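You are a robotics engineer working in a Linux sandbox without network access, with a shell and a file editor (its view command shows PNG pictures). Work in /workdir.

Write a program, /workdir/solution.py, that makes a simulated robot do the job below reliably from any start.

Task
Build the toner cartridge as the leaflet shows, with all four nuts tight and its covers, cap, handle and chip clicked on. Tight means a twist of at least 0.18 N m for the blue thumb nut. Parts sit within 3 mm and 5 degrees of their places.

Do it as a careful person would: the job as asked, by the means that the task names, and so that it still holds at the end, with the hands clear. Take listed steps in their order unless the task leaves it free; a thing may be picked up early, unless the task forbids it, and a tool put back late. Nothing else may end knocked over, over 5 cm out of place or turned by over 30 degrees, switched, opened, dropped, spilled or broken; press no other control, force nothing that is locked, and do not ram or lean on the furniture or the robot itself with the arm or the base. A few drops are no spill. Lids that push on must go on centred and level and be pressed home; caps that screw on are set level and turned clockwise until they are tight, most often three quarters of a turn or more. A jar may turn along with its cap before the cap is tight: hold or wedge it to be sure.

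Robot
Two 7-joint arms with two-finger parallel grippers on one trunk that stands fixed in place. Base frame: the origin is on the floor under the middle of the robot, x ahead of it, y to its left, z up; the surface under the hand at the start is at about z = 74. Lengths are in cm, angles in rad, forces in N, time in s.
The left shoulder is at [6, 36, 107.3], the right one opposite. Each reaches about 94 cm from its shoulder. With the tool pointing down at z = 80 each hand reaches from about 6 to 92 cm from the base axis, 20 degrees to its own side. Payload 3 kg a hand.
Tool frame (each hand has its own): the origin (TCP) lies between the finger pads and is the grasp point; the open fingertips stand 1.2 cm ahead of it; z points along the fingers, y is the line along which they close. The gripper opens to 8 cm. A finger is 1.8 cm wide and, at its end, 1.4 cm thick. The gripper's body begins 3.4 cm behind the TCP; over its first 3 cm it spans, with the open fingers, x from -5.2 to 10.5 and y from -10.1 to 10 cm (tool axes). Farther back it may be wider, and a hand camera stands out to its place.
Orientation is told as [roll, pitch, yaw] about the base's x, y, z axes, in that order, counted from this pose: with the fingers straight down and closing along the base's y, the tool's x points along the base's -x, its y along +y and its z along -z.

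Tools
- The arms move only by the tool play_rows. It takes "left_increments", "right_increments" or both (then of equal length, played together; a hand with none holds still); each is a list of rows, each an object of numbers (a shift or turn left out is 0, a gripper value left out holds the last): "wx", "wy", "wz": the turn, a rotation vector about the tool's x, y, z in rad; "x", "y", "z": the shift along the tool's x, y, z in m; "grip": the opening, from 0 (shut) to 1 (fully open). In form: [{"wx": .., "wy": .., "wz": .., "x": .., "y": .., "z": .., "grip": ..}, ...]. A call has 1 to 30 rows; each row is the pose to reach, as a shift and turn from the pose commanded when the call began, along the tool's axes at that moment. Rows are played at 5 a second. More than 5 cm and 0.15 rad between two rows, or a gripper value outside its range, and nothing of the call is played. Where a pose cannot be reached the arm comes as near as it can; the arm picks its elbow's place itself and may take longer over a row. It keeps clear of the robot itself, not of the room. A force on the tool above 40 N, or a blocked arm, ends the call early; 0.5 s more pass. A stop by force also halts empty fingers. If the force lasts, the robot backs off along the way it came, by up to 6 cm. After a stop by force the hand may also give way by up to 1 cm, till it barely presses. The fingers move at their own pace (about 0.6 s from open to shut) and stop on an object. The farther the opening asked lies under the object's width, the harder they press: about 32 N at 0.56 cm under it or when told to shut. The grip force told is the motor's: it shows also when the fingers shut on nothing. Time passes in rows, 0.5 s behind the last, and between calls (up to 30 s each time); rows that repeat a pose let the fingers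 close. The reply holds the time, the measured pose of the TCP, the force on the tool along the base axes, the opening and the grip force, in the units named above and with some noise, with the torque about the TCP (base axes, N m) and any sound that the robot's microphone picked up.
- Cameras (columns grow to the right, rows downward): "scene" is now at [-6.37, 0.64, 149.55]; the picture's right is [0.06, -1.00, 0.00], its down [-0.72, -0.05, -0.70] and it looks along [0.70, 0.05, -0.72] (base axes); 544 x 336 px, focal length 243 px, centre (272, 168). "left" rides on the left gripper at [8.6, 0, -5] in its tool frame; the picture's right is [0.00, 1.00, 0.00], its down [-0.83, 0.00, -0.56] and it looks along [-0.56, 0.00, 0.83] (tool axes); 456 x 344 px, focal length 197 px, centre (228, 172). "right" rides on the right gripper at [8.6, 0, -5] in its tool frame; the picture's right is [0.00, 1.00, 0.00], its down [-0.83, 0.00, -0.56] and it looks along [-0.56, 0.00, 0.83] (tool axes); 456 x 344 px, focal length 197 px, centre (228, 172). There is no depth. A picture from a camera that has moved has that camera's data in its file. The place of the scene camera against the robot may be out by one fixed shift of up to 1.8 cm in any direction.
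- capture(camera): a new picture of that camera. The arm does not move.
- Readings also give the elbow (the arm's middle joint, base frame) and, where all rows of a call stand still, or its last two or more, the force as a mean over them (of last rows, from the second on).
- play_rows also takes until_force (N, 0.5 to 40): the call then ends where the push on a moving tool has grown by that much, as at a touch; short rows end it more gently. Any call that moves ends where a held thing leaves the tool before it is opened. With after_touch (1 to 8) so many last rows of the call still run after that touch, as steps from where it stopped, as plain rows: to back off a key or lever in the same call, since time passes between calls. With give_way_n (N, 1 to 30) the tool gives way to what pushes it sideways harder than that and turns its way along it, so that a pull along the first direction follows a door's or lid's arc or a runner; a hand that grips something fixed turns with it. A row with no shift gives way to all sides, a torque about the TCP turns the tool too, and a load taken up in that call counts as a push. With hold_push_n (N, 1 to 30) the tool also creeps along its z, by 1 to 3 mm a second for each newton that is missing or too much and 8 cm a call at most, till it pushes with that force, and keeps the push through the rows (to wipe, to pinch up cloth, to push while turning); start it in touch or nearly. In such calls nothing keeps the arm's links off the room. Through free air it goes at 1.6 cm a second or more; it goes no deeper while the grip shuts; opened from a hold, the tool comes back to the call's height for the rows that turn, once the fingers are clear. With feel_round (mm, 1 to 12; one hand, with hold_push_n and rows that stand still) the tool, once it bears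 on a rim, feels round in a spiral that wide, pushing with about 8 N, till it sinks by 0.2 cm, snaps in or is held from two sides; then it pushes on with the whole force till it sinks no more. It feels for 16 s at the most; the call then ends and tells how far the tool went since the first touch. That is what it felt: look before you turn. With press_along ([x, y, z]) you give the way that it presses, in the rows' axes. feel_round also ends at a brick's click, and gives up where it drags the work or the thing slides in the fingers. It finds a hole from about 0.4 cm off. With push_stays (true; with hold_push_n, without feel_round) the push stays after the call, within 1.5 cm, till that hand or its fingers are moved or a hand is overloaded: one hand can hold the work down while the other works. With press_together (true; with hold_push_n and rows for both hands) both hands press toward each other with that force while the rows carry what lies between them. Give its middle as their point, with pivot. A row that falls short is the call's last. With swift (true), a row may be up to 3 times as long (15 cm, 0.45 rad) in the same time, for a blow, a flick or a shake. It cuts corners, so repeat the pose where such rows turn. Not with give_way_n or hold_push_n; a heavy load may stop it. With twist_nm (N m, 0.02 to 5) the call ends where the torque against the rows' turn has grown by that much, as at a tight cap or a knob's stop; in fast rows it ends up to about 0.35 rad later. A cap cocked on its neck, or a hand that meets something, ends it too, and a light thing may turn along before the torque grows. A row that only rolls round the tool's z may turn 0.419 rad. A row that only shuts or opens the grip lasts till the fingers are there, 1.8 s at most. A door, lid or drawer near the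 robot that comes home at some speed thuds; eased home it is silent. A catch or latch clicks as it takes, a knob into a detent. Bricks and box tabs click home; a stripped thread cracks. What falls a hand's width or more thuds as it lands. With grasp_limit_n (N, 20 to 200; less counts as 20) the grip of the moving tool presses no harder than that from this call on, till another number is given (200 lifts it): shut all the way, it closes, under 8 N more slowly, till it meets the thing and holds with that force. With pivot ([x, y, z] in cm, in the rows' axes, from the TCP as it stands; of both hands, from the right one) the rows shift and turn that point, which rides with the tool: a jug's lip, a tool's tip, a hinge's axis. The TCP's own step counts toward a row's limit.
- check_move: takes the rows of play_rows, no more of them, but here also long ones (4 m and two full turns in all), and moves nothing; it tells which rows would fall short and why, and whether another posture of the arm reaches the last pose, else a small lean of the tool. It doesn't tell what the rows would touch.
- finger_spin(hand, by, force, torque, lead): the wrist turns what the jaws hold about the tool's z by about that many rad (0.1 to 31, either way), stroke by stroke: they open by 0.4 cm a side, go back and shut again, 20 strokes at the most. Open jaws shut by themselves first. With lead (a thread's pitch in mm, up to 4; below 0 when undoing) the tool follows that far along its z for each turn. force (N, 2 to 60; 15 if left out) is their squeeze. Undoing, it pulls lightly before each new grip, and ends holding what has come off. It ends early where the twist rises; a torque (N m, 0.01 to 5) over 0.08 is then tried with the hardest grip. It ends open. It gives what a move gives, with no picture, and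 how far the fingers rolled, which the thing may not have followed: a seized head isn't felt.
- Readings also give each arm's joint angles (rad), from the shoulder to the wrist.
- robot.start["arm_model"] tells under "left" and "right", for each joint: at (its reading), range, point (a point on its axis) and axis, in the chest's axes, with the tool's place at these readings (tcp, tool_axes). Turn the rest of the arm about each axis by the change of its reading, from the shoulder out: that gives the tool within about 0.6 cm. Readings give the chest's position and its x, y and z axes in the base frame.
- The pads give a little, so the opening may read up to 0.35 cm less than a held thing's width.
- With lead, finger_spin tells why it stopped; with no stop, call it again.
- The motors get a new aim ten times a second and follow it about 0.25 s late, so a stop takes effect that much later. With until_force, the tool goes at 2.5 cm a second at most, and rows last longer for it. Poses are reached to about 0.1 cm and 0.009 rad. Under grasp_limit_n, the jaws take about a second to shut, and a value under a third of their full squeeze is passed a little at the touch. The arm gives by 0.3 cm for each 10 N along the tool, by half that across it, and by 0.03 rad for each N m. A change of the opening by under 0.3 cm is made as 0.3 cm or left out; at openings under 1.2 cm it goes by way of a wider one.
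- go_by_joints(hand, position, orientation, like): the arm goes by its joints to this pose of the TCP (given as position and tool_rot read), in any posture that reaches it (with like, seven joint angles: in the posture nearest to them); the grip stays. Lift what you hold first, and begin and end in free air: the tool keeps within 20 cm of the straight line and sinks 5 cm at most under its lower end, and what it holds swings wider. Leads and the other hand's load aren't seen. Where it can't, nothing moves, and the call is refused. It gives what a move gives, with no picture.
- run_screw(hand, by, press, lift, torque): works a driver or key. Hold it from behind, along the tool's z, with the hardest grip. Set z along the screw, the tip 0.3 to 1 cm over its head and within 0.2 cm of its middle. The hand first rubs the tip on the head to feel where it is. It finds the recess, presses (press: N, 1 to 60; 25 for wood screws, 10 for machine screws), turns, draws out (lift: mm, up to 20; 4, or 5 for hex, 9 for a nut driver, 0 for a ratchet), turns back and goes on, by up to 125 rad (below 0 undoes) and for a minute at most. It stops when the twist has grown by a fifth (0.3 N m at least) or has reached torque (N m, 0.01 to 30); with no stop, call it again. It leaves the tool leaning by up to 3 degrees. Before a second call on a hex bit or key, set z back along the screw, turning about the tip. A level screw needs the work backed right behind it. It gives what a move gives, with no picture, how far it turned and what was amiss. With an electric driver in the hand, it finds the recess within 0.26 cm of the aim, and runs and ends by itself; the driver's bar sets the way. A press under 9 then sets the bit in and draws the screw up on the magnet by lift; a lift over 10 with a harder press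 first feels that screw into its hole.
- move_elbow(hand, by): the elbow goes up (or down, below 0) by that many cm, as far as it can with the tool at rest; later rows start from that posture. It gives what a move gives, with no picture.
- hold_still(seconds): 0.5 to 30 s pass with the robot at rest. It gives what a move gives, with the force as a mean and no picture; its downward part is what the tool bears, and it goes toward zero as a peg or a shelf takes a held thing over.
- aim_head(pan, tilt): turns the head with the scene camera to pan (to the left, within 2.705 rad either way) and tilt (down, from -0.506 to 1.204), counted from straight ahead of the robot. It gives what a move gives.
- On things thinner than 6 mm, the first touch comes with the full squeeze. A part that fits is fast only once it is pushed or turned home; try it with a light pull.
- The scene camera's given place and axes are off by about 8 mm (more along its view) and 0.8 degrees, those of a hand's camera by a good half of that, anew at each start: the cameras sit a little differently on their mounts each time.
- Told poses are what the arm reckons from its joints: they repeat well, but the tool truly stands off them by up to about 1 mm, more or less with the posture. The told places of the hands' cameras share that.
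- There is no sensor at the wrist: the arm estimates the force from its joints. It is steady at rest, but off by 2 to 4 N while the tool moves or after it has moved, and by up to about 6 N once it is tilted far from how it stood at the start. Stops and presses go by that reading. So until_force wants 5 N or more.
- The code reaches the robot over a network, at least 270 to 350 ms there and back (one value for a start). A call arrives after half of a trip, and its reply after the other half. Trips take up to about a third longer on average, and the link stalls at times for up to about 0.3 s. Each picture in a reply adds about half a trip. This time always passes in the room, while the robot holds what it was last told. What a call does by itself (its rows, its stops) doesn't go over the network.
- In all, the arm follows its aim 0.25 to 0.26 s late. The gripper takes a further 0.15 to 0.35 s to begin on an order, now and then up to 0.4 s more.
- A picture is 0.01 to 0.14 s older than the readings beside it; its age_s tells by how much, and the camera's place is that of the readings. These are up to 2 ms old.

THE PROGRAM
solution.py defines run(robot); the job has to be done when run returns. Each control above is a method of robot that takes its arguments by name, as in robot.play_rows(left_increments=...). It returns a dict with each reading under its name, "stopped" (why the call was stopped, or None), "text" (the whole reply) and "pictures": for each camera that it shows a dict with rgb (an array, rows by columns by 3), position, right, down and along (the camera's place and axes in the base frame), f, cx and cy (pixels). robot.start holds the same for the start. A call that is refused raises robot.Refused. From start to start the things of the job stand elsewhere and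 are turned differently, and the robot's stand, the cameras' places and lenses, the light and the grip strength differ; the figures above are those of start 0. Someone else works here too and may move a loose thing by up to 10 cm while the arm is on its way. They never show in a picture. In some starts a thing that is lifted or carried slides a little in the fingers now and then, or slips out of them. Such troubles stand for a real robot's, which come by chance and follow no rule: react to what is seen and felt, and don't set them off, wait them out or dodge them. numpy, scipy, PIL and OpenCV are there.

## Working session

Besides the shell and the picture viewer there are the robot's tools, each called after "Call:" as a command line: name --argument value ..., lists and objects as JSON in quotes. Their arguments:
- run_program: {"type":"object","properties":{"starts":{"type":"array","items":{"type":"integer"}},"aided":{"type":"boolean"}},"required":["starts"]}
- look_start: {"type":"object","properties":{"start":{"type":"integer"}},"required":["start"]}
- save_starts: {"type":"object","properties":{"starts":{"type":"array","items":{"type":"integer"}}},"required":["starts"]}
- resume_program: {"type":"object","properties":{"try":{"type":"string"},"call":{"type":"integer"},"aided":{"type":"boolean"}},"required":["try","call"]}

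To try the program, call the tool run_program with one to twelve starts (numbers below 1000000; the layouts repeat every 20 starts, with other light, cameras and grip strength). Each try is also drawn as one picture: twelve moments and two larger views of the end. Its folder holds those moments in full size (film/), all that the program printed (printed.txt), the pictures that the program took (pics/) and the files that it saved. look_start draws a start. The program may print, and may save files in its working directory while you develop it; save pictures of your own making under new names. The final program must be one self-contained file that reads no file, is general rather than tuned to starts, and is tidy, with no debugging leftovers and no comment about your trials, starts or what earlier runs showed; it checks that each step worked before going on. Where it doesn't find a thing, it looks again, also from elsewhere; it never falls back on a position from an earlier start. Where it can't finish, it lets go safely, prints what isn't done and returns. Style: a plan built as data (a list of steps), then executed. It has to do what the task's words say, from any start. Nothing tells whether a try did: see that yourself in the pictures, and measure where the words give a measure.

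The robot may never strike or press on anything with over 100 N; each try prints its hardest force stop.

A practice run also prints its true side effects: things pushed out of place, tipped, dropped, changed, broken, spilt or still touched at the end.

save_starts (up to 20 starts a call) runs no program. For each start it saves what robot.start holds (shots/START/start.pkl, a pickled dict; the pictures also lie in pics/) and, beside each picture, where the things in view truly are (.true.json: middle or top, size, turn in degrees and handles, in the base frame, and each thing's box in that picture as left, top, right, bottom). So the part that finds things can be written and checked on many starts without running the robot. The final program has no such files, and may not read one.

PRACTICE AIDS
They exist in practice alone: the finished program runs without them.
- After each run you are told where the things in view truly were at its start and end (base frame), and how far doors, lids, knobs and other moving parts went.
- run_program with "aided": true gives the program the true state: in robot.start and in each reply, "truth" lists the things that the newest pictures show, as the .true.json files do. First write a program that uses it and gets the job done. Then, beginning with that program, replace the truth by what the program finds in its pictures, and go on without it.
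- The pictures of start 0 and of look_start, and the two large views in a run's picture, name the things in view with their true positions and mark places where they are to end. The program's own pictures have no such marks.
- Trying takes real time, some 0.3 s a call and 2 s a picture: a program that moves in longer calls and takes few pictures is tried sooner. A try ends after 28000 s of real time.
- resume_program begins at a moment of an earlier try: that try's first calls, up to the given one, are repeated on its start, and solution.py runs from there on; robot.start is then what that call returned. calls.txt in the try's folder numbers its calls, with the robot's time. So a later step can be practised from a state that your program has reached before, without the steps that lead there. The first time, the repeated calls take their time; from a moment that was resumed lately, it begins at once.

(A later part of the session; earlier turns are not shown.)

```bash
cd /workdir && cat src/70_planning.py src/80_survey.py
```

```text
# ---------------------------------------------------------------- choosing arm, grip and place

@dataclass(eq=False)
class Seat:
    """Where a part belongs, in the housing's frame, and how it gets there.

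    stops: the heights above the seat at which it is lined up on its way down. release: the height
    at which it is let go or pressed. rest: the height at which it then stays. presses: points on
    the part where fingertips may press it home; only parts that click on have them. feels: whether
    it may feel round for its place when it comes down on a rim.
    """
    name: str
    frame: np.ndarray
    stops: tuple
    release: float
    rest: float = 0.0
    presses: tuple = ()
    feels: bool = True


@dataclass(eq=False)
class Station:
    """The poses that a part may have at one end of a move, and what the hand has to mind there.

    facing: how much it matters that the hand's camera is on the robot's side.
    """
    frames: np.ndarray
    obstacles: Obstacles
    taking: bool = False
    floors: np.ndarray = TABLE
    steepest: float = 1.1
    costs: np.ndarray = 0.0
    facing: float = 0.0


@dataclass(eq=False)
class Move:
    """An arm, a grip, and the part's pose at each station; seated: the last in the housing's frame, if it is a seat."""
    arm: Arm
    grip: Grip
    frames: list
    cost: float
    seated: np.ndarray = None

    def tool(self, station=0):
        return self.frames[station] @ self.grip.frame


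def crowding(gap):
    """What it costs to have so little room."""
    return np.where(gap > 0.04, 1.2 * np.clip(1 - gap / 0.5, 0, 1) ** 2 + 0.3 * np.clip(1 - gap / 1.5, 0, 1), np.inf)


def best_move(arm, grips, stations):
    """The cheapest move of one arm. Room is the slowest to reckon, so it is guessed until a choice hangs on it."""
    strains, costs = [], []
    for station in stations:
        tools = station.frames[:, None] @ np.array([grip.frame for grip in grips])
        strain = (arm.strain(tools, station.steepest) + np.reshape(station.costs, (-1, 1))
                  + station.facing * (1 + tools[..., 0, 0]))
        guess = strain + 0.25 + crowding(hand_shape(3.0).lowest(tools) - np.reshape(station.floors, (-1, 1)))
        usable = np.isfinite(guess).any(0)
        grips = list(itertools.compress(grips, usable))
        strains, costs = ([table[:, usable] for table in tables] for tables in (strains + [strain], costs + [guess]))
        if not grips:
            return None
    totals = np.array([grip.cost for grip in grips]) + sum(cost.min(0) for cost in costs)
    checked, best = set(), None
    for _ in range(2000):
        g = totals.argmin()
        if totals[g] >= (best.cost if best else np.inf):
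            break
        grip, rows = grips[g], [cost[:, g].argmin() for cost in costs]
        for end, (station, row) in enumerate(zip(stations, rows)):
            if (end, row, g) not in checked:
                checked.add((end, row, g))
                hand = hand_shape(round(grip.to_take if station.taking else grip.to_leave, 1))
                gap = station.obstacles.gap(hand, station.frames[row] @ grip.frame)
                costs[end][row, g] = strains[end][row, g] + crowding(gap)
        total = grip.cost + sum(cost[row, g] for cost, row in zip(costs, rows))
        if total < (best.cost if best else np.inf):
            best = Move(arm, grip, [station.frames[row] for station, row in zip(stations, rows)], total)
        totals[g] = grip.cost + sum(cost[:, g].min() for cost in costs)
    return best


def choose(arms, grips, *stations):
    """The cheapest move of any of the arms; None if nothing will do."""
    if not all(len(station.frames) for station in stations):
        return None
    return min(filter(None, (best_move(arm, grips, stations) for arm in arms)), key=lambda m: m.cost, default=None)


def taking(world, part, frame):
    kind = KINDS[part.name]
    obstacles = Obstacles(world.others(part) + [(part.shape, frame)])
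    return Station(kind.same_as(frame), obstacles, True, part.shape.lowest(frame) if kind.small else TABLE)


def leaving(world, part, frames, costs=0.0, steepest=1.1, facing=0.0):
    floors = part.shape.lowest(frames) - 0.1 if KINDS[part.name].small else TABLE
    return Station(frames, Obstacles(world.others(part)), False, floors, steepest, costs, facing)


def seating(world, part, seat):
    kind = KINDS[part.name]
    frames = kind.same_as(world.housing.frame @ shift(z=seat.release) @ seat.frame)
    return leaving(world, part, frames, steepest=0.35 if kind.small else 0.65, facing=0.3)


def spots_on(plate, border):
    """Places all over a plate, in its frame."""
    return grid(*[spaced(border - size, size - border, 2.5) for size in plate.shape.corners.max(0)[:2]], [PLATE])


def small_berths(world, part, upright=True):
    """Poses in which a small part can be set down in order to be taken anew, and what each costs.

    It may be let go a little tilted, and falls upright; or it is laid with its top toward the
    robot, where there is room for the hand to lean that sets it up.
    """
    spots = np.concatenate([apply(plate.frame, spots_on(plate, 2)) for plate in world.plates])
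    points = Obstacles(world.others(part)).points
    room = cKDTree(points[points[:, 2] > TABLE + PLATE + 0.45, :2]).query(spots[:, :2])[0] - part.shape.radius
    merit = np.minimum(room, 6) - 0.1 * np.linalg.norm(spots - part.centre, axis=1)
    chosen = []
    for spot in spots[room > 1.5][np.argsort(-merit[room > 1.5])]:
        if len(chosen) < 8 and all(math.dist(spot, other) > 5 for other in chosen):
            chosen.append(spot)
    if upright:
        sways = [(X, 0.13), (X, 0.26), (X, KINDS[part.name].sway), (Y, 0.26)]
        tilts = [UPRIGHT] + [side * angle * axis for axis, angle in sways for side in (-1, 1)]
        turns = [(yaw, tilt, tilt) for yaw in np.arange(12) * math.pi / 6 for tilt in tilts]
    else:
        turns = [(yaw - side * HALF, X * (side * HALF + tilt), tilt)
                 for yaw in (-0.3, 0, 0.3) for side in (-1, 1) for tilt in np.arange(-4, 5) * math.pi / 24]
    lying = np.array([flat(0, 0, 0.1, yaw) @ KINDS[part.name].lying(rest) for yaw, rest, _ in turns])
    frames = pose(np.reshape(chosen, (-1, 1, 3))) @ lying
    costs = [1.5 * np.linalg.norm(tilt) for *_, tilt in turns] + 0.15 * RANDOM.random(frames.shape[:2])
    return frames.reshape(-1, 4, 4), costs.ravel()


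def relief(world, part):
    """A function that tells how high over the table things stand at given points; loose things count as towers."""
    def cells(points):
        return tuple(np.clip((points[..., i] - start) * 4, 0, 599).astype(int) for i, start in enumerate((30, -75)))

    heights = np.zeros((600, 600))
    heights[:cells(np.array([TABLE_EDGE, 0]))[0]] = 50
    for body in world.bodies:
        if body is not part:
            points = apply(body.frame, np.r_[body.shape.skin[:, :3], body.shape.lines[:, :3]])
            np.maximum.at(heights, cells(points), 50 if body in world.loose else points[:, 2] - TABLE)
    heights = ndimage.grey_closing(heights, 5)
    return lambda points: heights[cells(points)]


def long_berths(world, part):
    """Poses in which a long part lies steady and clear of all else, and what each costs."""
    lying, height_at = KINDS[part.name].lying(UPRIGHT), relief(world, part)
    length, width = apply(lying, part.shape.corners).max(0)[:2]
    sole = grid(spaced(-0.9 * length, 0.9 * length, 0.3), [-0.6 * width, 0.6 * width], [0])
    around = grid(spaced(-length - 1, length + 1, 0.4), spaced(-width - 1, width + 1, 0.4), [0])
    quarters = (sole[:, None, :2] * grid([-1, 1], [-1, 1]) > [0.3 * length, 0]).all(2)
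    spots, frames = pose(grid(np.arange(48, 80, 1.3), np.arange(-45, 50, 1.7), [0])), []
    for yaw in np.arange(12) * math.pi / 6:
        places = spots @ spin(Z * yaw)
        levels = height_at(apply_each(places, around)).max(1)
        steady = ((height_at(apply_each(places, sole)) > levels[:, None] - 0.08) @ quarters).all(1)
        places[:, 2, 3] = TABLE + levels + 0.1
        frames.append(places[steady & (levels < END_WALL)] @ lying)
    frames = RANDOM.permutation(np.concatenate(frames))[:2500]
    return frames, 0.01 * apart(frames, part.frame)[0] + 0.2 * np.abs(part.shape.lowest(frames) - TABLE - PLATE)


def berths(world, part):
    return small_berths(world, part) if KINDS[part.name].small else long_berths(world, part)


def onward(world, kind, frames, home):
    """For each pose of a part, the least that it would cost to bring it from there to its seat."""
    grips, costs = np.array([grip.frame for grip in kind.grips]), np.array([grip.cost for grip in kind.grips])
    return np.min([(arm.strain(frames[:, None] @ grips) + arm.strain(home.frames[:, None] @ grips, home.steepest).min(0)
                    + costs).min(1, initial=np.inf) for arm in world.arms], axis=0)


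def route(world, part, seat):
    """The next move of a part: to its seat if one hold will do, else to a berth from which it can go on."""
    kind, home, here = KINDS[part.name], seating(world, part, seat), taking(world, part, part.frame)
    direct = choose(world.arms, kind.grips, here, home)
    if direct:
        direct.seated = inverse(world.housing.frame) @ direct.frames[1]
        return direct
    frames, costs = berths(world, part)
    if not kind.small:
        costs = costs + onward(world, kind, frames, home)
    for _ in range(8):
        move = choose(world.arms, kind.grips, here, leaving(world, part, frames, costs))
        if not move:
            break
        left = flat(*move.frames[1][:3, 3], heading(move.frames[1])) if kind.small else move.frames[1]
        if choose(world.arms, kind.grips, taking(world, part, shift(z=-0.1) @ left), home):
            return move
        other = ~alike(frames, move.frames[1], 1.5, 4 if kind.small else 1)
        frames, costs = frames[other], costs[other]
    if not kind.small:
        return None
    frames, costs = small_berths(world, part, upright=False)
    return choose(world.arms, kind.grips, here, leaving(world, part, frames, costs + 5 * alike(frames, part.frame, 4, 0.6)))


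# ---------------------------------------------------------------- the first look round

LOADS = {"rack": ("drum", "supply", "developer", "charge", "auger"),
         "tray": ("guard", "metering", "lid", "bar", "bar"),
         "mat": ("cap", "handle", "nut", "nut", "nut", "nut", "chip")}


def unplaced(name, near=(68, 0, TABLE)):
    return Body(KINDS[name].shape, pose(near), name=name)


def calibrate(world, arm, pictures, bodies, reaches, marks=None):
    """Finds how a hand's camera really sits, from its views of the bodies and of marks on its own fingers."""
    for body in bodies:
        body.play = 0.2 * world.leeway(body) * np.r_[1, 1, 1, np.abs(body.frame[2, :3]) + 1e-3]
        if body.name in STANDING:
            body.frame, body.play = levelled(body.frame), (1, 1, 0.2 if marks else 1e-4, 1e-4, 1e-4, 0.1)
    play = np.repeat((0.6, 0.01), 3) if bodies else (0.5, 0.5, 0.5, 1e-4, 1e-4, 0.01)
    arm.mount = arm.mount @ fit(pictures, bodies, world.others(*bodies), reaches, play, marks)


def find_leaflet(world, pictures):
    """The leaflet leans back behind the housing; its foot is where the table turns white."""
    x, y = world.housing.frame[:2, 3]
    xs = x + np.arange(8, 26, 0.2)
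    points = grid(xs, y + np.arange(-10, 10, 0.5), [TABLE])
    shown = np.array([p.shows(points, world.others()) for p in pictures])
    white = np.array([p.sample(p.project(points), p.evidence(0.7)[..., PAINTS.index("white")]) for p in pictures])
    counts, whites = (values.sum(0).reshape(len(xs), -1).sum(1) for values in (shown, shown * white))
    foot = xs[np.cumsum(0.2 * counts - whites).argmax()]
    return Body(leaflet_shape(), shift(foot, y, TABLE) @ spin(Y * math.pi / 6), name="leaflet")


def find_part(world, pictures, name, plate):
    """Finds a part on or beside its plate. A roller is likeliest to lie right across the rack."""
    body, kind, found = unplaced(name), KINDS[name], []
    if kind.round_axis == 0:
        frames = plate.frame @ pose(grid([0], np.arange(-12, 12, 0.1), [2.6]))
        frames = frames[world.vacancy(body)(frames)]
        best = frames[rating(pictures, body.shape, frames).argmax()]
        found = [judged(pictures, body.shape, best, kind.play(0.1, 0.01), world.others())]
    if not world.adopt(body, best_of(found), 0.9):
        offsets = apply(inverse(plate.frame), np.c_[WORK_AREA, np.full(len(WORK_AREA), TABLE)])[:, :2]
        spots = WORK_AREA[(np.abs(offsets) < plate.shape.corners.max(0)[:2] + 5).all(1)]
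        if not world.adopt(body, world.spot(pictures, body, spots, [kind.level])):
            return
    world.loose.append(body)


def survey(world):
    """Finds the housing, the plates and the parts on them."""
    left, right = world.arms
    wide = [world.view(right, (68, -16, TABLE), 37, 0, 0.4), world.view(left, (68, 27, TABLE), 37, 0, 0.4)]
    world.standing, world.loose = {}, []
    for name in STANDING:
        body = unplaced(name)
        found = [world.spot([picture], body, WORK_AREA, [KINDS[name].level]) for picture in 3 * wide]
        if not world.adopt(body, best_of(found), 0.8):
            world.search(body)
        world.standing[name] = body
    housing, rack, mat, tray = world.standing.values()
    middle, pads = (housing.centre + mat.centre) / 2, pads_shape(8.0)
    views = {left: [wide[1], world.view(left, rack.centre, 28, 0.7, 0.4)],
             right: [wide[0], world.view(right, middle, 28, 1.1, 0.4), world.view(right, tray.centre, 28, -0.7, 0.4)]}
    views[left].append(world.view(left, middle, 28, -1.1, 0.4))
    for arm, pictures in views.items():
        calibrate(world, arm, pictures, world.plates, (14, 10, 7, 5, 3))
        calibrate(world, arm, pictures, [], (8, 5, 3, 2), pads)
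        world.refind(pictures, housing)
        calibrate(world, arm, pictures, world.bodies, (5, 3, 2, 1.5), pads)
    showing = {"rack": views[left][:2], "tray": views[right][::2], "mat": views[right][:2] + views[left][::2]}
    known, world.standing["leaflet"] = world.bodies, find_leaflet(world, showing["mat"])
    for plate, names in LOADS.items():
        for name in names:
            find_part(world, showing[plate], name, world.standing[plate])
    if sum(apply(inverse(tray.frame), part.centre)[1] for part in world.loose if part.name == "bar") > 0:
        tray.frame = tray.frame @ ABOUT_FACE
    for arm, pictures in views.items():
        calibrate(world, arm, pictures, known + world.loose, (2, 1.5), pads)
```

```bash
cd /workdir && cat src/85_skills.py src/90_plan.py
```

```text
# ---------------------------------------------------------------- taking, setting down, pressing

ATTEMPTS = 9


def examine(world, arm, part, tool):
    """Looks closely at a part from two sides of a tool pose, and at the housing if the part is on it."""
    world.park(world.partner(arm))
    distance, pitch = (16, 0.1) if KINDS[part.name].small else (20, 0.4)
    pictures = [world.view(arm, part.centre, distance, arm.yaw(tool), pitch, aside) for aside in (-5.5, 5.5)]
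    if part is not world.housing and math.dist(part.centre, world.housing.centre) < 17:
        world.refind(pictures, world.housing)
    return world.refind(pictures, part)


def take(world, part, move):
    """Closes the fingers on the part."""
    arm, tool = move.arm, move.tool()
    world.travel(arm, tool @ shift(z=-2.5), move.grip.to_take)
    arm.settle(tool @ shift(z=-2.5))
    if arm.feel(tool, 0.5, 8) and not alike(arm.tool, tool, 0.3, 0.05):
        arm.back_off(4)
        arm.shunned.append(tool)
        raise Trouble(f"the fingers met something on their way to the {part.name}")
    arm.shut()
    if abs(arm.opening + 0.1 - move.grip.width) > 0.35:
        arm.open(move.grip.to_take)
        arm.back_off()
        raise Trouble(f"the fingers did not close on the {part.name}")
    missed_by = twist(inverse(arm.tool) @ tool) * [1, 0, 1, 0, 1, 0]
    arm.held, arm.move, arm.in_hand = part, move, untwist(missed_by) @ inverse(move.grip.frame)
    part.frame = arm.tool @ arm.in_hand


def let_go(arm):
    arm.open(arm.move.grip.to_leave)
    arm.back_off()


def place_held(arm, station):
    """The best of a station's poses for the part as it now sits in the hand, or None."""
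    move = choose([arm], [Grip(inverse(arm.in_hand), arm.move.grip.width, 0.0)], station)
    return move and move.frames[0]


def set_down(world, arm, wanted):
    """Sets the held part down where wanted or, if that can no longer be done, on some berth."""
    part = arm.held
    for looked in (False, True):
        goal = place_held(arm, leaving(world, part, wanted[None]))
        if goal is None:
            goal = place_held(arm, leaving(world, part, *berths(world, part)))
        if goal is None:
            break
        world.travel(arm, shift(z=2) @ goal @ inverse(arm.in_hand))
        if not looked:
            world.check_hold(world.look(arm), arm)
    arm.feel(shift(z=TABLE - part.shape.lowest(part.frame)) @ arm.aim if goal is None else goal @ inverse(arm.in_hand),
             0.5, 7)
    let_go(arm)
    fallen = KINDS[part.name].at_rest(part.frame)
    part.frame = shift(z=part.shape.lowest(part.frame) - part.shape.lowest(fallen)) @ fallen


def push(arm):
    """Presses straight down, harder and harder, until something clicks; returns whether it did."""
    clicks = arm.clicks
    for _ in range(9):
        clicked = arm.clicks > clicks
        stopped = arm.play(arm.path(arm.aim, shift(z=-0.25) @ arm.aim, 0.13))
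        if clicked or stopped or arm.reading("ft_force")[2] > 30:
            break
    arm.play([shift(z=0.05) @ arm.tool] * 2)
    return arm.clicks > clicks


def stance(world, arms, tools, opening, extra=()):
    """The best of some tool poses, given in the housing's frame with their costs, for a hand that holds nothing."""
    grips = [Grip(tool, opening - 1.4, cost) for tool, cost in tools]
    return choose(arms, grips, Station(world.housing.frame[None], Obstacles(world.others() + list(extra)), True))


def fingertips_over(points, yaws):
    """Poses of a tool whose fingertips hang just over one of the points."""
    return [(flat(*point) @ shift(z=0.6) @ spin(Z * yaw) @ spin(Y * pitch) @ shift(z=TIP) @ DOWNWARD, 0.1 * i)
            for i, point in enumerate(points) for yaw in yaws for pitch in (-0.3, -0.15, 0, 0.15, 0.3)]


def press_home(world, seat):
    """Presses a part that lies on its seat with the closed fingertips, until it clicks."""
    for points in seat.presses:
        tools = fingertips_over(apply(seat.frame, points), np.arange(8) * math.pi / 4)
        move = stance(world, world.arms, tools, 0.0)
        if move:
            arm, clicks = move.arm, move.arm.clicks
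            world.park(world.partner(arm))
            world.oversee(arm)
            tool = world.housing.frame @ move.grip.frame
            world.travel(arm, shift(z=1) @ tool, 0.0)
            arm.feel(shift(z=-0.7) @ tool, 0.3, 7)
            push(arm)
            arm.back_off()
            if arm.clicks > clicks:
                world.clicked.add(seat)
                return
    raise Trouble(f"the {seat.name} did not click")


# ---------------------------------------------------------------- mounting a part

def over_seat(world, arm, seat, height):
    """The pose of the tool that holds its part at this height over the seat."""
    return world.housing.frame @ shift(z=height - seat.release) @ arm.move.seated @ inverse(arm.in_hand)


def bring_over(world, arm, seat, suspect):
    """Carries the held part over its seat, and sees how it sits in the fingers and where the housing is."""
    part, taken = arm.held, arm.in_hand
    world.park(world.partner(arm))
    for looks in range(3):
        world.travel(arm, over_seat(world, arm, seat, seat.stops[0] + 2.5))
        picture = world.look(arm)
        world.check_hold(picture, arm, suspect=suspect and not looks)
        if not alike(arm.in_hand, taken, 0.35, 0.08):
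            goal = place_held(arm, seating(world, part, seat))
            if goal is None:
                raise Trouble(f"the {part.name} can't be mounted as it is held")
            arm.move.seated, taken = inverse(world.housing.frame) @ goal, arm.in_hand
        elif world.track(picture, world.housing):
            return
        else:
            world.oversee(arm)
    world.travel(arm, over_seat(world, arm, seat, seat.stops[0] + 2.5))


def line_up(world, arm, seat, height):
    """Brings the held part to this height, right over its seat."""
    for _ in range(3):
        arm.settle(over_seat(world, arm, seat, height), 1.0)
        picture = world.look(arm)
        world.check_hold(picture, arm, slides=())
        world.track(picture, world.housing)
        if alike(arm.tool, over_seat(world, arm, seat, height), 0.15, 0.015):
            break
    arm.settle(over_seat(world, arm, seat, height), 1.0)


def put_on(world, arm, seat, again):
    """Lines the held part up over its seat and lowers it; returns whether it went all the way."""
    part, kind = arm.held, KINDS[seat.name]
    bring_over(world, arm, seat, again)
    for height, below in zip(seat.stops, seat.stops[1:] + (seat.release,)):
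        line_up(world, arm, seat, height)
        goal, before = over_seat(world, arm, seat, below), arm.in_hand
        arm.feel(goal, 0.3, 7)
        for options in ({}, {"feel_round": 4}) if seat.feels else ():
            if arm.tool[2, 3] - goal[2, 3] > 0.2:
                arm.press(8, **options)
        if not kind.small:
            world.check_hold(world.look(arm), arm)
        short = part.centre[2] - apply(goal @ before, part.shape.middle)[2]
        if short > 0.3 or kind.off(before, arm.in_hand)[1] > 0.04:
            arm.go([(shift(z=seat.stops[0] + 1 - below) @ arm.tool, 1.0)])
            world.oversee(arm)
            return False
    return True


def is_on(world, part, seat):
    distance, angle = KINDS[part.name].off(part.frame, world.housing.frame @ shift(z=seat.rest) @ seat.frame)
    return distance < 0.3 and angle < (0.2 if KINDS[part.name].small else 0.06)


def next_part(world, seat):
    """The handiest loose part of the kind that the seat takes."""
    parts = [part for part in world.loose if part.name == seat.name]
    if not parts:
        parts = [unplaced(seat.name)]
        world.search(parts[0])
        world.loose += parts
    goal = world.housing.frame @ seat.frame
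    parts.sort(key=lambda part: math.dist(part.centre, goal[:3, 3]) + 30 * slant(part.frame))
    return next((part for part in parts[:-1] if is_on(world, part, seat) or route(world, part, seat)), parts[-1])


def recover(world):
    """Sets down what a hand still holds, and takes the hands off the work."""
    for arm in world.arms:
        for _ in range(3):
            with contextlib.suppress(Trouble):
                if arm.held:
                    set_down(world, arm, shift(z=0.1) @ arm.move.frames[0])
                elif arm.pressing:
                    arm.back_off()


def make_move(world, part, move, seat):
    """Takes a part to a berth or to its seat; there it is pressed home if it is one that clicks on."""
    arm = move.arm
    take(world, part, move)
    if move.seated is None:
        set_down(world, arm, move.frames[1])
        return
    clicks = arm.clicks
    if not any(put_on(world, arm, seat, again) for again in (False, True, True)):
        raise Trouble(f"the {part.name} would not go on")
    if seat.presses and (arm.clicks > clicks or push(arm)):
        world.clicked.add(seat)
    let_go(arm)
    part.frame = world.housing.frame @ shift(z=seat.rest) @ seat.frame


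def bring(world, part, seat):
    """Brings a part to its seat, by as many moves as it takes, until it is seen to sit there."""
    arm = None
    for _ in range(ATTEMPTS):
        try:
            move = None if arm and is_on(world, part, seat) else route(world, part, seat)
            arm = move.arm if move else arm or world.nearer_arm(part.centre)
            seen = examine(world, arm, part, move.tool() if move else arm.tool)
            if seat in world.clicked or (seen and is_on(world, part, seat)):
                return
            if not seen:
                world.search(part)
                continue
            move = route(world, part, seat)
            if move is None:
                break
            if move.arm is arm:
                make_move(world, part, move, seat)
        except Trouble as trouble:
            print(f"  {trouble}")
            recover(world)
    raise Trouble(f"the {part.name} could not be brought to its place")


def mount(world, seat):
    """Mounts a part; one that clicks on but has not done so in the hand is pressed with the fingertips."""
    if seat not in world.mounted:
        part = next_part(world, seat)
        bring(world, part, seat)
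        world.loose.remove(part)
        world.mounted[seat] = seat.rest
        world.assemble()
    if seat.presses and seat not in world.clicked:
        press_home(world, seat)


def draw_near(world, easy=72.0, farthest=3.8):
    """Slides the housing toward the robot if it stands at the end of the arms' reach."""
    housing = world.housing
    things = Obstacles([(body.shape, body.frame) for body in world.bodies if body is not housing]).points
    for _ in range(3):
        ways = [way for way in np.arange(0, min(housing.frame[0, 3] - easy, farthest), 0.2)
                if housing.shape.distance(apply(inverse(shift(-way) @ housing.frame), things)).min() > 1.2]
        move = choose(world.arms, KINDS["housing"].grips, taking(world, housing, housing.frame))
        if not move or max(ways, default=0) < 1:
            return
        with contextlib.suppress(Trouble):
            if not examine(world, move.arm, housing, move.tool()):
                world.search(housing)
            elif alike(housing.frame, move.frames[0], 1.0, 0.05):
                move.frames[0] = housing.frame
                take(world, housing, move)
                move.arm.feel(shift(-max(ways)) @ move.arm.aim, 0.5, 15)
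                let_go(move.arm)
                return


# ---------------------------------------------------------------- tightening a nut

STROKE, LEAD, NUT_OPENING, NUT_HOLD, TORQUE = 4.9, 0.1, 3.3, 2.1, 0.25
SWEEP = Shape(step=1.0).rod((0, 0, 0), 2, (3, 30), 11.5)


def hold_down(world, arm, turning):
    """Presses on the bearing bar of the arm's side, so that the housing does not turn with a nut."""
    points = [(x, 13.3 * arm.side, END_WALL + 0.8) for x in (2, 0.5, -5.5)]
    tools = fingertips_over(points, np.array([0, -0.3, 0.3]) - arm.side * HALF)
    move = stance(world, [arm], tools, 0.0, [(SWEEP, pose(turning))])
    if move:
        world.travel(arm, shift(z=4) @ move.tool(), 0.0)
        if not world.track(world.look(arm), world.housing):
            raise Trouble("the housing is not where it was")
        tool = world.housing.frame @ move.grip.frame
        arm.go([(shift(z=0.4) @ tool, 1.5)])
        arm.pressing = True
        arm.feel(shift(z=-0.9) @ tool, 0.25, 7)
        arm.press(15, push_stays=True)


def stroke(arm):
    """Turns the held nut as far as the wrist goes and takes it anew; returns whether the twist stopped it.

    The fingers turn back above the nut, where they pass over the lid's neck.
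    """
    turn = [{"wz": STROKE * i / 12, "z": 0.0015 * i / 12} for i in range(1, 13)]
    back = [{"wz": STROKE * i / 12, "z": -0.018} for i in range(12, -1, -1)]
    rows = turn + [turn[-1], {**turn[-1], "grip": NUT_OPENING / 8}] + back + [back[-1], {}, {"grip": 0.0}]
    stopped = arm.rows(rows, twist_nm=0.45)
    if stopped and "torque" not in stopped:
        raise Trouble("the hand met something while it turned the nut")
    return bool(stopped)


def screw_down(world, arm, seat):
    """Runs a nut down its stud and pulls it tight; returns whether it came to the torque."""
    def start():
        centre = apply(world.housing.frame @ seat.frame, Z * NUT_HOLD)
        return tool_at(centre, arm.easiest_yaw(pose(centre)) + STROKE / 2)

    world.travel(arm, shift(z=4) @ start(), NUT_OPENING + 0.5)
    if not world.track(world.look(arm), world.housing):
        raise Trouble("the housing is not where it was")
    arm.settle(shift(z=2) @ start())
    if arm.feel(start(), 0.5, 8):
        raise Trouble("the fingers met something on their way to the nut")
    arm.settle(start())
    arm.shut()
    for _ in range(2 + int(2 * math.pi * world.mounted[seat] / LEAD / STROKE)):
        if abs(arm.opening - 2.5) > 0.3:
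            raise Trouble("the fingers did not close on the nut")
        if stroke(arm):
            break
    arm.open(NUT_OPENING)
    arm.settle(pose(start()[:3, 3], arm.aim[:3, :3]))
    for _ in range(5):
        stopped = arm.call("finger_spin", hand=arm.name, by=6, force=60, torque=TORQUE, lead=10 * LEAD)["stopped"]
        arm.aim = arm.tool
        if stopped:
            return "torque asked for" in stopped
    return False


def height_on_stud(world, arm, seat):
    """How far above its seat the hand's camera sees a nut."""
    picture, heights = world.look(arm), np.arange(-0.1, 1.0, 0.03)
    if not world.track(picture, world.housing):
        raise Trouble("the housing is not where it was")
    frames = world.housing.frame @ pose(np.outer(heights, Z)) @ seat.frame
    world.mounted[seat] = max(heights[rating([picture], KINDS["nut"].shape, frames).argmax()], 0.0)
    world.assemble()
    return world.mounted[seat]


def tighten(world, seat):
    """Screws down the nut that waits on this stud, while the other hand holds the housing."""
    for _ in range(3):
        stud = apply(world.housing.frame @ seat.frame, Z * NUT_HOLD)
        arms = sorted(world.arms, key=lambda arm: -arm.side * seat.frame[1, 3])
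        arm = next((arm for arm in arms if arm.spare(tool_at(stud)) > 0.3), None)
        if arm is None:
            break
        try:
            other = world.partner(arm)
            if arm is arms[0] and not other.pressing:
                world.park(arm)
                hold_down(world, other, stud)
            if arm is not arms[0] or not other.pressing:
                world.park(other)
            try:
                tight = screw_down(world, arm, seat)
            finally:
                arm.open(NUT_OPENING)
                arm.back_off(4)
            if height_on_stud(world, arm, seat) < 0.3 and tight:
                return
        except Trouble as trouble:
            print(f"  {trouble}")
            recover(world)
            world.park(world.partner(arm))
            world.oversee(arm)
    raise Trouble("the nut is not tight")


# ---------------------------------------------------------------- the plan

def roller_seat(name):
    """There is no room for fingers beside a seated roller: it is let go in the mouth of its slots."""
    x, bottom = SLOTS[name]
    mouth = END_WALL + 0.03 - bottom
    return Seat(name, flat(x, 0, bottom + 0.3, -HALF), (mouth + 0.5,), mouth, feels=False)


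def bar_seat(y):
    return Seat("bar", shift(0.31, y, END_WALL), (2.45, 1.15), 0.15, feels=False)


def nut_seat(y):
    return Seat("nut", shift(STUD_X, y, 4.2 if abs(y) < 10 else 4.6), (1.6,), 0.75, rest=0.62)


LID = Seat("lid", flat(HOPPER_X, 0, 3.2, -HALF), (0.8,), 0.1,
           presses=([(0, 0, 0.8)], [(-6, -0.3, 0.8)], [(6, -0.3, 0.8)]))
METERING = Seat("metering", flat(STUD_X, 0, WALL, -HALF), (2.2,), 0.25)
NUTS = [nut_seat(y) for y in (-6.2, -13.3, 6.2, 13.3)]
GUARD = Seat("guard", flat(5.21, 0, WALL, -HALF), (0.8,), 0.12,
             presses=([(0, 2.0, 0.26)], [(-6.5, 2.0, 0.26)], [(6.5, 2.0, 0.26)]))
CHIP = Seat("chip", flat(-8.73, 9.53, 1.53, -HALF), (1.15,), 0.3, presses=([(0, -0.3, 1.48), (0, -0.6, 1.48)],))
HANDLE = Seat("handle", flat(HOPPER_X, 0, 4.0, -HALF), (1.15,), 0.12, presses=([(0, 0, 2.75)],))
CAP = Seat("cap", shift(HOPPER_X, -8.8, 4.0), (1.2,), 0.12, presses=([(0, 0, 1.42)],))


class Step(NamedTuple):
    """Steps of one stage are shown in one picture of the leaflet, and may be done in any order."""
    stage: int
    title: str
    skill: Callable
    arguments: tuple = ()


PLAN = [
    Step(0, "find the parts", survey),
    Step(1, "set the housing within reach", draw_near),
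    Step(2, "lay in the auger", mount, (roller_seat("auger"),)),
    Step(2, "lay in the supply roller", mount, (roller_seat("supply"),)),
    Step(3, "lay in the developer roller", mount, (roller_seat("developer"),)),
    Step(3, "lay in the charge roller", mount, (roller_seat("charge"),)),
    Step(4, "lay in the drum", mount, (roller_seat("drum"),)),
    Step(5, "put on the left bearing bar", mount, (bar_seat(13.3),)),
    Step(5, "put on the right bearing bar", mount, (bar_seat(-13.3),)),
    Step(6, "click on the hopper lid", mount, (LID,)),
    Step(7, "put on the metering bar", mount, (METERING,)),
    *[Step(8, f"put on nut {i}", mount, (seat,)) for i, seat in enumerate(NUTS, 1)],
    *[Step(9, f"tighten nut {i}", tighten, (seat,)) for i, seat in enumerate(NUTS, 1)],
    Step(10, "click on the drum guard", mount, (GUARD,)),
    Step(11, "click on the chip", mount, (CHIP,)),
    Step(11, "click on the handle", mount, (HANDLE,)),
    Step(11, "click on the cap", mount, (CAP,)),
]


def carry_out(world, plan, tries=3):
    """Does the steps stage by stage; one that fails waits for the rest of its stage. Gives those not done."""
    todo, failures = list(plan), dict.fromkeys(plan, 0)
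    while todo:
        step = min((step for step in todo if step.stage == todo[0].stage), key=failures.get)
        if failures[step] == tries:
            break
        try:
            step.skill(world, *step.arguments)
        except (Trouble, world.robot.Refused) as trouble:
            print(f"Could not {step.title}: {trouble}.")
            failures[step] += 1
            recover(world)
        else:
            print(f"Done: {step.title}.")
            todo.remove(step)
    return todo


def run(robot):
    world = World(robot)
    left_undone = carry_out(world, PLAN)
    recover(world)
    for arm in world.arms:
        with contextlib.suppress(Trouble):
            world.park(arm)
    if left_undone:
        print(f"Not done: {'; '.join(step.title for step in left_undone)}.")
```

```bash
cd /workdir && cat dbg.py ev.py lg.sh only.sh resume.py build.py ed.py; cat v/cr.py; cat dry.py
```

```text
# ---- debugging tail (development only)
import pickle as _pk, time as _time, base64 as _b64, traceback as _tb
_STATE = None
_ONLY = None
_LIMIT = 1500
_NM=dict(housing='housing',auger='auger',supply='supply',developer='developer',charge='charge',drum='imaging',bar='bearing',lid='lid',metering='metering',guard='guard',nut='nut',cap='cap',chip='chip',handle='handle')
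class _Spy:
    def __init__(s,r):
        s._r,s.start,s.Refused=r,dict(r.start),r.Refused;s.n=0;s.truth=r.start.get('truth') or [];s.clock=r.start.get('clock',0);s.events=[];s.joints=[];s.f=open('log.txt','w');s.depth=0;s.t0=_time.time()
    def log(s,*a):
        print(f'[{s.n} {s.clock:.0f}]'+' '*s.depth,*a,file=s.f,flush=True)
    def __getattr__(s,name):
        f=getattr(s._r,name)
        def g(**k):
            try: r=f(**k)
            except s.Refused as e: s.log('REFUSED',name,e);s.n+=1;raise
            s.n+=1;s.clock=r.get('clock',s.clock)
            if r.get('truth'): s.truth=r['truth']
            if name!='capture':
                h=k.get('hand') or ('left' if 'left_increments' in k else 'right');o={q:v for q,v in k.items() if 'incr' not in q}
                F=np.array(r[h+'_ft_force']);odd=[q for q in r if 'out of reach' in q]
                s.joints.append((s.n,h,r[h+'_joint angles'],r[h+'_position'],r[h+'_tool_rot']))
                if odd: s.log('  q',r[h+'_joint angles'])
                if 'feel_round' in k or name=='finger_spin':
                    s.log('  TEXT',{q:v for q,v in r.items() if q not in('text','pictures','truth') and not q.startswith(('left_','right_','chest','head pan'))});print(r['text'],file=open(f'text{s.n}.txt','w'))
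                if r['stopped'] or r.get('heard') or odd or o or np.abs(F).max()>7 or s.verbose:
                    s.log('  .',h[0],o,'at',_r(r[h+'_position']),'F',_r(F,1),'M',_r(r[h+'_moment']),'op',r[h+'_opening'],r[h+'_finger_force'],r['stopped'] or '',r.get('heard') or '',[(q,r[q]) for q in odd] or '')
            return r
        return g
    verbose=False
def _r(v,n=2): return np.round(np.asarray(v,float),n).tolist()
def _err(b):
    c=[np.array(q['centre']) for q in _R.truth if _NM.get(b.name,'#') in q['name']]
    m=apply(b.frame,KINDS[b.name].shape.middle) if b.name in KINDS else b.centre
    return _r(min((m-x for x in c),key=np.linalg.norm)) if c else ''
def _seats(): return [s.arguments[0] for s in PLAN if s.skill.__name__=='mount']
def _snap(w):
    return dict(standing=[(b.name,b.frame) for b in w.standing.values()],loose=[(b.name,b.frame) for b in w.loose],
        clicked=[_seats().index(s) for s in w.clicked],mounted=[(_seats().index(s),h) for s,h in w.mounted.items()],
        arms=[dict(mount=a.mount,cast=a.cast,aim=a.aim,pressing=a.pressing,in_hand=a.in_hand,tool=a.tool,opening=a.opening,held=w.bodies.index(a.held) if a.held else None) for a in w.arms])
def _restore(w,d):
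    mk=lambda n,f:Body(leaflet_shape() if n=='leaflet' else KINDS[n].shape,f,name=n)
    w.standing={n:mk(n,f) for n,f in d['standing']};w.loose=[mk(n,f) for n,f in d['loose']]
    w.mounted={_seats()[i]:h for i,h in d['mounted']}
    w.clicked={_seats()[i] for i in d.get('clicked',())}
    if w.mounted: w.assemble()
    for a,q in zip(w.arms,d['arms']):
        a.mount,a.cast,a.aim,a.pressing,a.in_hand=q['mount'],q['cast'],q['aim'],q['pressing'],q['in_hand']
        a.held=None if q['held'] is None else w.bodies[q['held']]
def _pics(ps): return [dict(call=p.call,name=p.name,camera=p.camera,cast=p.cast,hands=p.hinfo) for p in ps]
def _wrap(owner,name,after=None,before=None):
    f=owner[name] if isinstance(owner,dict) else getattr(owner,name)
    def g(*a,**k):
        b=before(*a,**k) if before else None;_R.depth+=1;t=_time.process_time()
        try: x=f(*a,**k)
        except Trouble as e: _R.depth-=1;_R.log(name,'TROUBLE',e);raise
        _R.depth-=1
        m=after(x,b,*a,**k) if after else x
        if m is not None: _R.log(name,m,f'cpu{_time.process_time()-t:.1f}' if _time.process_time()-t>1.5 else '')
        return x
    if isinstance(owner,dict): owner[name]=g
    else: setattr(owner,name,g)
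def _ev(kind,w,ps,b):
    e=dict(i=len(_R.events),kind=kind,n=_R.n,snap=_snap(w),pics=_pics(ps),body=w.bodies.index(b) if b in w.bodies else None,name=b.name,before=b.frame,truth=_R.truth);_R.events.append(e);return e
def _moved(x,e,b):
    e['after']=b.frame;d=twist(inverse(e['before'])@b.frame)
    return f"#{e['i']} {b.name} {x} {b.match:.2f}/{b.rating:.2f} d{_r(d[:3])}{_r(d[3:],3)} at{_r(b.centre)} slant{slant(b.frame):.2f} err{_err(b)}"
def _look(x,b,w,arm):
    x.call=_R.n;x.name=arm.name;x.hinfo=[(arm.opening,arm.tool),(w.partner(arm).opening,w.partner(arm).tool)]
def _mv(m): return m and f"{m.arm.name} seat={m.seated is not None} c{m.cost:.2f} w{m.grip.width} lean{[round(float(math.pi-slant(m.tool(i))),2) for i in range(len(m.frames))]} tool{_r(m.tool()[:3,3])} to{_r(m.frames[-1][:3,3])}"
def _rel(w,arm,seat):
    p=arm.held
    return p and _r(twist(inverse(w.housing.frame@seat.frame)@p.frame)[:3])
def _patch():
    G=globals()
    _wrap(World,'look',_look)
    _wrap(World,'refind',lambda x,e,w,ps,b:_moved(x,e,b),lambda w,ps,b:_ev('refind',w,ps,b))
    _wrap(World,'check_hold',lambda x,e,w,p,a,**k:_moved('',e,a.held),lambda w,p,a,**k:_ev('hold',w,[p],a.held))
    def hl(x,e,w,ps,a,sl):
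        k,b=x;d=twist(inverse(k.frame)@b.frame);k.name=b.name=a.held.name
        if len(ps)>1: e=_ev('hold2',w,ps,a.held);e['after']=b.frame
        if len(ps)>1 or b.merit>k.merit+.08: return f"{'#%d'%e['i'] if e else ''} n{len(ps)} kept {k.merit:.2f}{_err(k)} best {b.merit:.2f}{_err(b)} d{_r(d[:3])}{_r(d[3:])}"
    _wrap(World,'holds',hl)
    _wrap(World,'track',lambda x,e,w,p,b:_moved(x,e,b),lambda w,p,b:_ev('track',w,[p],b))
    _wrap(World,'oversee',lambda *a:'')
    _wrap(World,'search',lambda x,e,w,b:f'{b.name} {b.merit:.2f} {_r(b.centre)} err{_err(b)}')
    _wrap(World,'travel');_wrap(Arm,'go')
    _wrap(G,'route',lambda x,b,*a:_mv(x) or 'None');_wrap(G,'stance',lambda x,b,*a,**k:_mv(x) or 'None')
    _wrap(G,'take',lambda x,b,w,p,m:f"op {m.arm.reading('opening')} f {m.arm.reading('finger_force')}")
    _wrap(G,'put_on',lambda x,b,w,arm,seat,*a:f'{x} rel{_rel(w,arm,seat)}')
    def loud(*a,**k): _R.verbose=True
    def quiet(x,*a,**k): _R.verbose=False;return x
    for n in ('push',): _wrap(G,n,quiet,loud)
    for n in ('set_down','press_home','screw_down','height_on_stud','is_on','hold_down'): _wrap(G,n,lambda x,*a,**k:str(x))
def run(robot):
    global _R
    _R=_Spy(robot);first,last=0,99
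    _R.start.setdefault('arm_model',{h:{'point':[[6,y,0]]} for h,y in(('left',36),('right',-36))})
    _R.start.setdefault('pictures',{})
    for h in('left','right'): _R.start['pictures'].setdefault(h,dict(right=X,down=Y,along=Z,position=X))
    world=World(_R);_patch()
    if '_extra' in globals(): _extra(world)
    if _STATE:
        d=_pk.loads(_b64.b64decode(_STATE));_restore(world,d['snap']);first,last=d['first'],d['last'];_R.n=d['call'];_R.log('resumed')
        for t in d.get('skip',()): pass
    states={}
    def wrapped(i,step):
        def skill(w,*a):
            if _ONLY and i>1 and i not in _ONLY(w.housing.frame[0,3],w.housing.frame[1,3]): return
            if _R.clock>_LIMIT: raise Over
            _R.log(f'===== {i} {step.title} (wall {_time.time()-_R.t0:.0f} cpu {_time.process_time():.0f})');states.setdefault(i,dict(call=_R.n,snap=_snap(w)));_pk.dump(states,open('states.pkl','wb'))
            try: step.skill(w,*a)
            except (Trouble,robot.Refused) as e: _R.log('STOP',e);raise
            finally: _pk.dump(_R.events,open('events.pkl','wb'));_pk.dump(_R.joints,open('joints.pkl','wb'))
            if i==0: _R.log('; '.join(f'{b.name} {b.merit:.2f} {_err(b)}' for b in w.bodies),'leaflet',_r(w.standing['leaflet'].frame[:3,3]))
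        return step._replace(skill=skill)
    import builtins
    globals()['print']=lambda *a,**k: builtins.print(*a,**k) if k or not str(a[0]).startswith('Done') else None
    try: left=carry_out(world,[wrapped(i,s) for i,s in enumerate(PLAN)][first:last+1],2);print('END',_R.clock,[s.title for s in left[:2]])
    except Over: print('OVER TIME')
    except Exception: print(_tb.format_exc()[-900:]);_R.log(_tb.format_exc())
    states[99]=dict(call=_R.n,snap=_snap(world));_pk.dump(states,open('states.pkl','wb'))
    recover(world)
    for arm in world.arms:
        with contextlib.suppress(Trouble): world.park(arm)
    _R.f.close()
# replay of logged events
from dev import *
import dev, json
from PIL import Image
class FR:
    def __init__(s): s.start=load('shots/0/start.pkl')
exec(open('/workdir/dbg.py').read().split('def _pics')[0].split('def _r(')[1].join(['def _r(','']))
_NM=dict(housing='housing',auger='auger',supply='supply',developer='developer',charge='charge',drum='imaging',bar='bearing',lid='lid',metering='metering',guard='guard',nut='nut',cap='cap',chip='chip',handle='handle')
def terr(e,b):
    c=[np.array(q['centre']) for q in e['truth'] if _NM.get(b.name,'#') in q['name']]
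    return min((b.centre-x for x in c),key=np.linalg.norm).round(2) if c else None
def rd(run): return run if os.path.isdir(run) else sorted(glob.glob(f"/workdir/runs/{int(run.split('_')[0]):03d}_start{run.split('_')[1]}*"))[0]
@functools.lru_cache(None)
def events(run): return load(rd(run)+'/events.pkl')
@functools.lru_cache(None)
def picmap(run):
    c=[int(l.split()[0]) for l in open(rd(run)+'/calls.txt') if 'capture' in l]
    f=sorted((x[:-4] for x in glob.glob(rd(run)+'/pics/*.png')),key=lambda x:int(os.path.basename(x).split('_')[0]))
    return dict(zip(c[::-1],f[::-1]))
def picture(run,q):
    f=picmap(run)[q['call']];d=json.load(open(f+'.json'));d['rgb']=np.array(Image.open(f+'.png').convert('RGB'))
    p=Picture(d,q['camera'],q['cast'],[(hand_shape(q['hands'][0][0],False),q['hands'][0][1]),(hand_shape(q['hands'][1][0]),q['hands'][1][1])]);p.name=q['name'];p.tool=q['hands'][0][1];return p
def event(run,i):
    e=events(run)[i];w=World(FR());_restore(w,e['snap'])
    for a,q in zip(w.arms,e['snap']['arms']):
        a.news[a.name+'_position']=q['tool'][:3,3];a.news[a.name+'_tool_rot']=Rotation.from_matrix(q['tool'][:3,:3]@np.diag([-1.,1,-1])).as_euler('xyz');a.news[a.name+'_opening']=q['opening']
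    b=w.bodies[e['body']] if e['body'] is not None else Body(KINDS[e['name']].shape,e['before'],name=e['name'])
    return e,w,[picture(run,q) for q in e['pics']],b
def show(items,s=1.5,cols=2,crop=None,out='v/e.png',pad=25):
    ims=[]
    for run,i in items:
        e,w,ps,b=event(run,i);b.frame=e.get('after',b.frame)
        ims+=[overlay(p,[b],w.others(b),s=s,crop=crop,pad=pad) for p in ps]
    tile(ims,out,cols)
if __name__=='__main__':
    a=sys.argv[1:];s=float(a[0]);items=[];run=None
    for x in a[2:]:
        if '_' in x: run=x
        else: items.append((run,int(x)))
    show(items,abs(s),int(a[1]),'auto' if s<0 else None)
#!/bin/bash
# lg.sh run(18_26) from-step to-step [grep -v pattern]
d=$(ls -d /workdir/runs/$(printf %03d ${1%%_*})_start${1##*_}* | head -1)
awk -v a=$2 -v b=$3 '/=====/{s=$4+0} s>=a && s<=b' $d/log.txt | grep -Ev "${4:-zzzz}" | sed -E "s/\{'twist_nm': 0.45\}/TW/; s/\{'until_force': ([0-9]+)\}/UF\1/; s/ \{\} / /; s/^\[([0-9]+) ([0-9]+)\] */\1|\2 /" | sed -E 's/stopped in row ([0-9]+) \((left|right) hand\): /STOP r\1 /; s/the force on the tool changed by as much.*tool got/force/; s/the torque grew.*/torque/; s/, /,/g; s/-0\.0([],])/0\1/g; s/([[,])0\.0([],])/\10\2/g; s/([[,-])0\./\1./g; s/check_hold/hold/; s/ slant0.00//; s/\[0,0,0\]//' | sed -E "s/'press_along': \[[^]]*\]//; s/'hold_push_n': /HP/; s/; the commanded pose is now the measured one//" | grep -v ' TEXT ' | cut -c1-${W:-190}
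#!/bin/bash
# only.sh "<expr of x,y -> steps>" [extra debug file]
cd /workdir; sed "s/^_ONLY = None/_ONLY = lambda x,y: $1/" dbg.py > v/dbg_o.py; python3 build.py v/dbg_o.py $2
# python3 resume.py runs/NNN_startS first [last]  -> builds solution.py to go on from that step
import sys,pickle,base64,os
d=pickle.load(open(sys.argv[1]+'/states.pkl','rb'))[int(sys.argv[2])];d['first']=int(sys.argv[2]);d['last']=int(sys.argv[3]) if len(sys.argv)>3 else 99
open('/workdir/v/dbg_r.py','w').write(open('/workdir/dbg.py').read().replace('_STATE = None','_STATE = '+repr(base64.b64encode(pickle.dumps(d)))))
os.system('python3 /workdir/build.py /workdir/v/dbg_r.py');print('call',d['call'])
import sys,glob,os
src=''.join(open(f).read() for f in sorted(glob.glob('/workdir/src/[0-9]*.py')))
for t in sys.argv[1:]: src+='\n\n'+open(t).read()
open('/workdir/solution.py','w').write(src);compile(src,'solution.py','exec');print(len(src.splitlines()),'lines')
def sub(p,*pairs):
    p='/workdir/src/'+p;s=open(p).read()
    for a,b in zip(pairs[::2],pairs[1::2]):
        assert s.count(a)>=1,(p,a);s=s.replace(a,b)
    open(p,'w').write(s)
def cut(p,a,b,new):
    p='/workdir/src/'+p;s=open(p).read();i=s.index(a);j=s.index(b,i+1) if b else len(s)
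    open(p,'w').write(s[:i]+new+s[j:])
# raw crops of events: python3 v/cr.py cols half RUN ev...
import sys;sys.path.insert(0,'/workdir')
from ev import *
a=sys.argv[1:];cols=int(a[0]);half=float(a[1]);ims=[];S=int(os.environ.get('S',240))
for x in a[2:]:
    if '_' in x: run=x;continue
    e,w,ps,b=event(run,int(x));b.frame=e.get('after',b.frame)
    for p in ps:
        c=p.project(b.centre[None])[0];r=half*p.focal/np.linalg.norm(b.centre-p.eye);s=S/2/r
        M=np.array([[s,0,S/2-s*c[0]+(s-1)/2],[0,s,S/2-s*c[1]+(s-1)/2]])
        im=cv2.warpAffine((255*(p.rgb/255)**.8).astype(np.uint8)[:,:,::-1],M,(S,S),flags=cv2.INTER_CUBIC)
        if not os.environ.get('RAW'):
            pts,px,n=p.edges_of(b.shape,b.frame,w.others(b))
            for q in px: cv2.circle(im,tuple(((q-c)*s+S/2).round().astype(int).tolist()),1,(0,0,255),-1)
        im=np.ascontiguousarray(im[::-1,::-1]);cv2.putText(im,f'{x}',(3,14),0,.5,(0,0,0),2);cv2.putText(im,f'{x}',(3,14),0,.5,(255,255,255),1);ims.append(im)
tile(ims,'v/e.png',cols)
# kinematic dry run on surveyed worlds
from dev import *
import dev, traceback
class Fake:
    class Refused(Exception): pass
    def __init__(s,n):
        s.start=load(f'shots/{n%20}/start.pkl');s.t=0;s.calls=0;s.looks=0;s.width=None
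        s.st={k:v for k,v in s.start.items() if k.startswith(('left_','right_'))}
    def play_rows(s,**k):
        h='left' if 'left_increments' in k else 'right';rows=k[h+'_increments'];T=toolpose(s.st,h);assert 1<=len(rows)<=30
        prev=np.zeros(6)
        for r in rows:
            v=np.array([r.get(q,0) for q in('x','y','z','wx','wy','wz')])
            d,a=apart(untwist(prev),untwist(v));roll=np.abs((v-prev)[3:5]).max()<1e-9
            if d>.05 or a>(.419 if roll else .15): raise s.Refused(f'row {d} {a}')
            s.t+=max(.2,d*100/2.5) if 'until_force' in k else .2;prev=v
            if 'grip' in r: s.st[h+'_opening']=r['grip']*8 if r['grip']>0 else (s.width or 0.1)-.1
        T=T@untwist(prev*np.repeat((100,1),3));s.st[h+'_position']=T[:3,3];s.st[h+'_tool_rot']=Rotation.from_matrix(T[:3,:3]@np.diag([-1.,1,-1])).as_euler('xyz')
        s.t+=.85;s.calls+=1
        return dict(s.st,stopped=None)
    def finger_spin(s,**k): s.t+=8;s.st[k['hand']+'_opening']=3.3;return dict(s.st,stopped='torque asked for',text='')
def dry(n,verbose=False):
    r=Fake(n);w=World(r)
    for name,f in load(f'v/world{n}.pkl'):
        b=Body(leaflet_shape() if name=='leaflet' else KINDS[name].shape,f,name=name)
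        if name in STANDING+('leaflet',): w.standing[name]=b
        else: w.loose.append(b)
    def look(arm): r.looks+=1;r.t+=.6
    w.look=look;w.refind=lambda p,b:True;w.check_hold=lambda p,a,**k:None;w.track=lambda p,b:True
    G=dev.__dict__;T,L,S,R=G0['take'],G0['let_go'],G0['screw_down'],G0['route'];note=[]
    def take(w,p,m):
        r.width=m.grip.width;T(w,p,m);t=m.tool();e=m.tool(len(m.frames)-1)
        note.append(f"{m.arm.name[0]}{'>' if m.seated is not None else '~'} c{m.cost:.2f} w{m.grip.width} lean{math.pi-slant(t):.2f}/{math.pi-slant(e):.2f}")
    def let_go(a):
        p=a.held;L(a);r.width=None
        if KINDS[p.name].small and a.move.seated is None:
            k=KINDS[p.name];c=p.centre
            if slant(p.frame)<.4: p.frame=flat(c[0],c[1],TABLE+PLATE,heading(p.frame))
    def sd(*a):
        r.width=2.6;x=S(*a);r.width=None;note.append(a[1].name[0]+(' held' if w.partner(a[1]).pressing else ' NOHOLD'));return x
    def hos(w,a,s): w.mounted[s]=0;w.assemble();return 0
    def route(*a):
        t=time.process_time();x=R(*a);cpu[0]+=time.process_time()-t;return x
    cpu=[0]
    G.update(take=take,let_go=let_go,screw_down=sd,push=lambda a:True,height_on_stud=hos,route=route)
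    t00=time.process_time()
    for _,title,sk,a in PLAN[1:]:
        t=r.t;note.clear();c=time.process_time()
        try: sk(w,*a)
        except Trouble as e: print(n,title,'FAILED',e,note);continue
        if verbose or len(note)>1 or 'NOHOLD' in str(note): print(n,f'{title}: {r.t-t:.0f}s cpu {time.process_time()-c:.1f}',note)
    print(n,'total',round(r.t),'calls',r.calls,'looks',r.looks,'cpu',round(time.process_time()-t00),'route',round(cpu[0]))
G0=dict(dev.__dict__)
if __name__=='__main__':
    for i,n in enumerate(sys.argv[1:]): dry(int(n),i==0)
```

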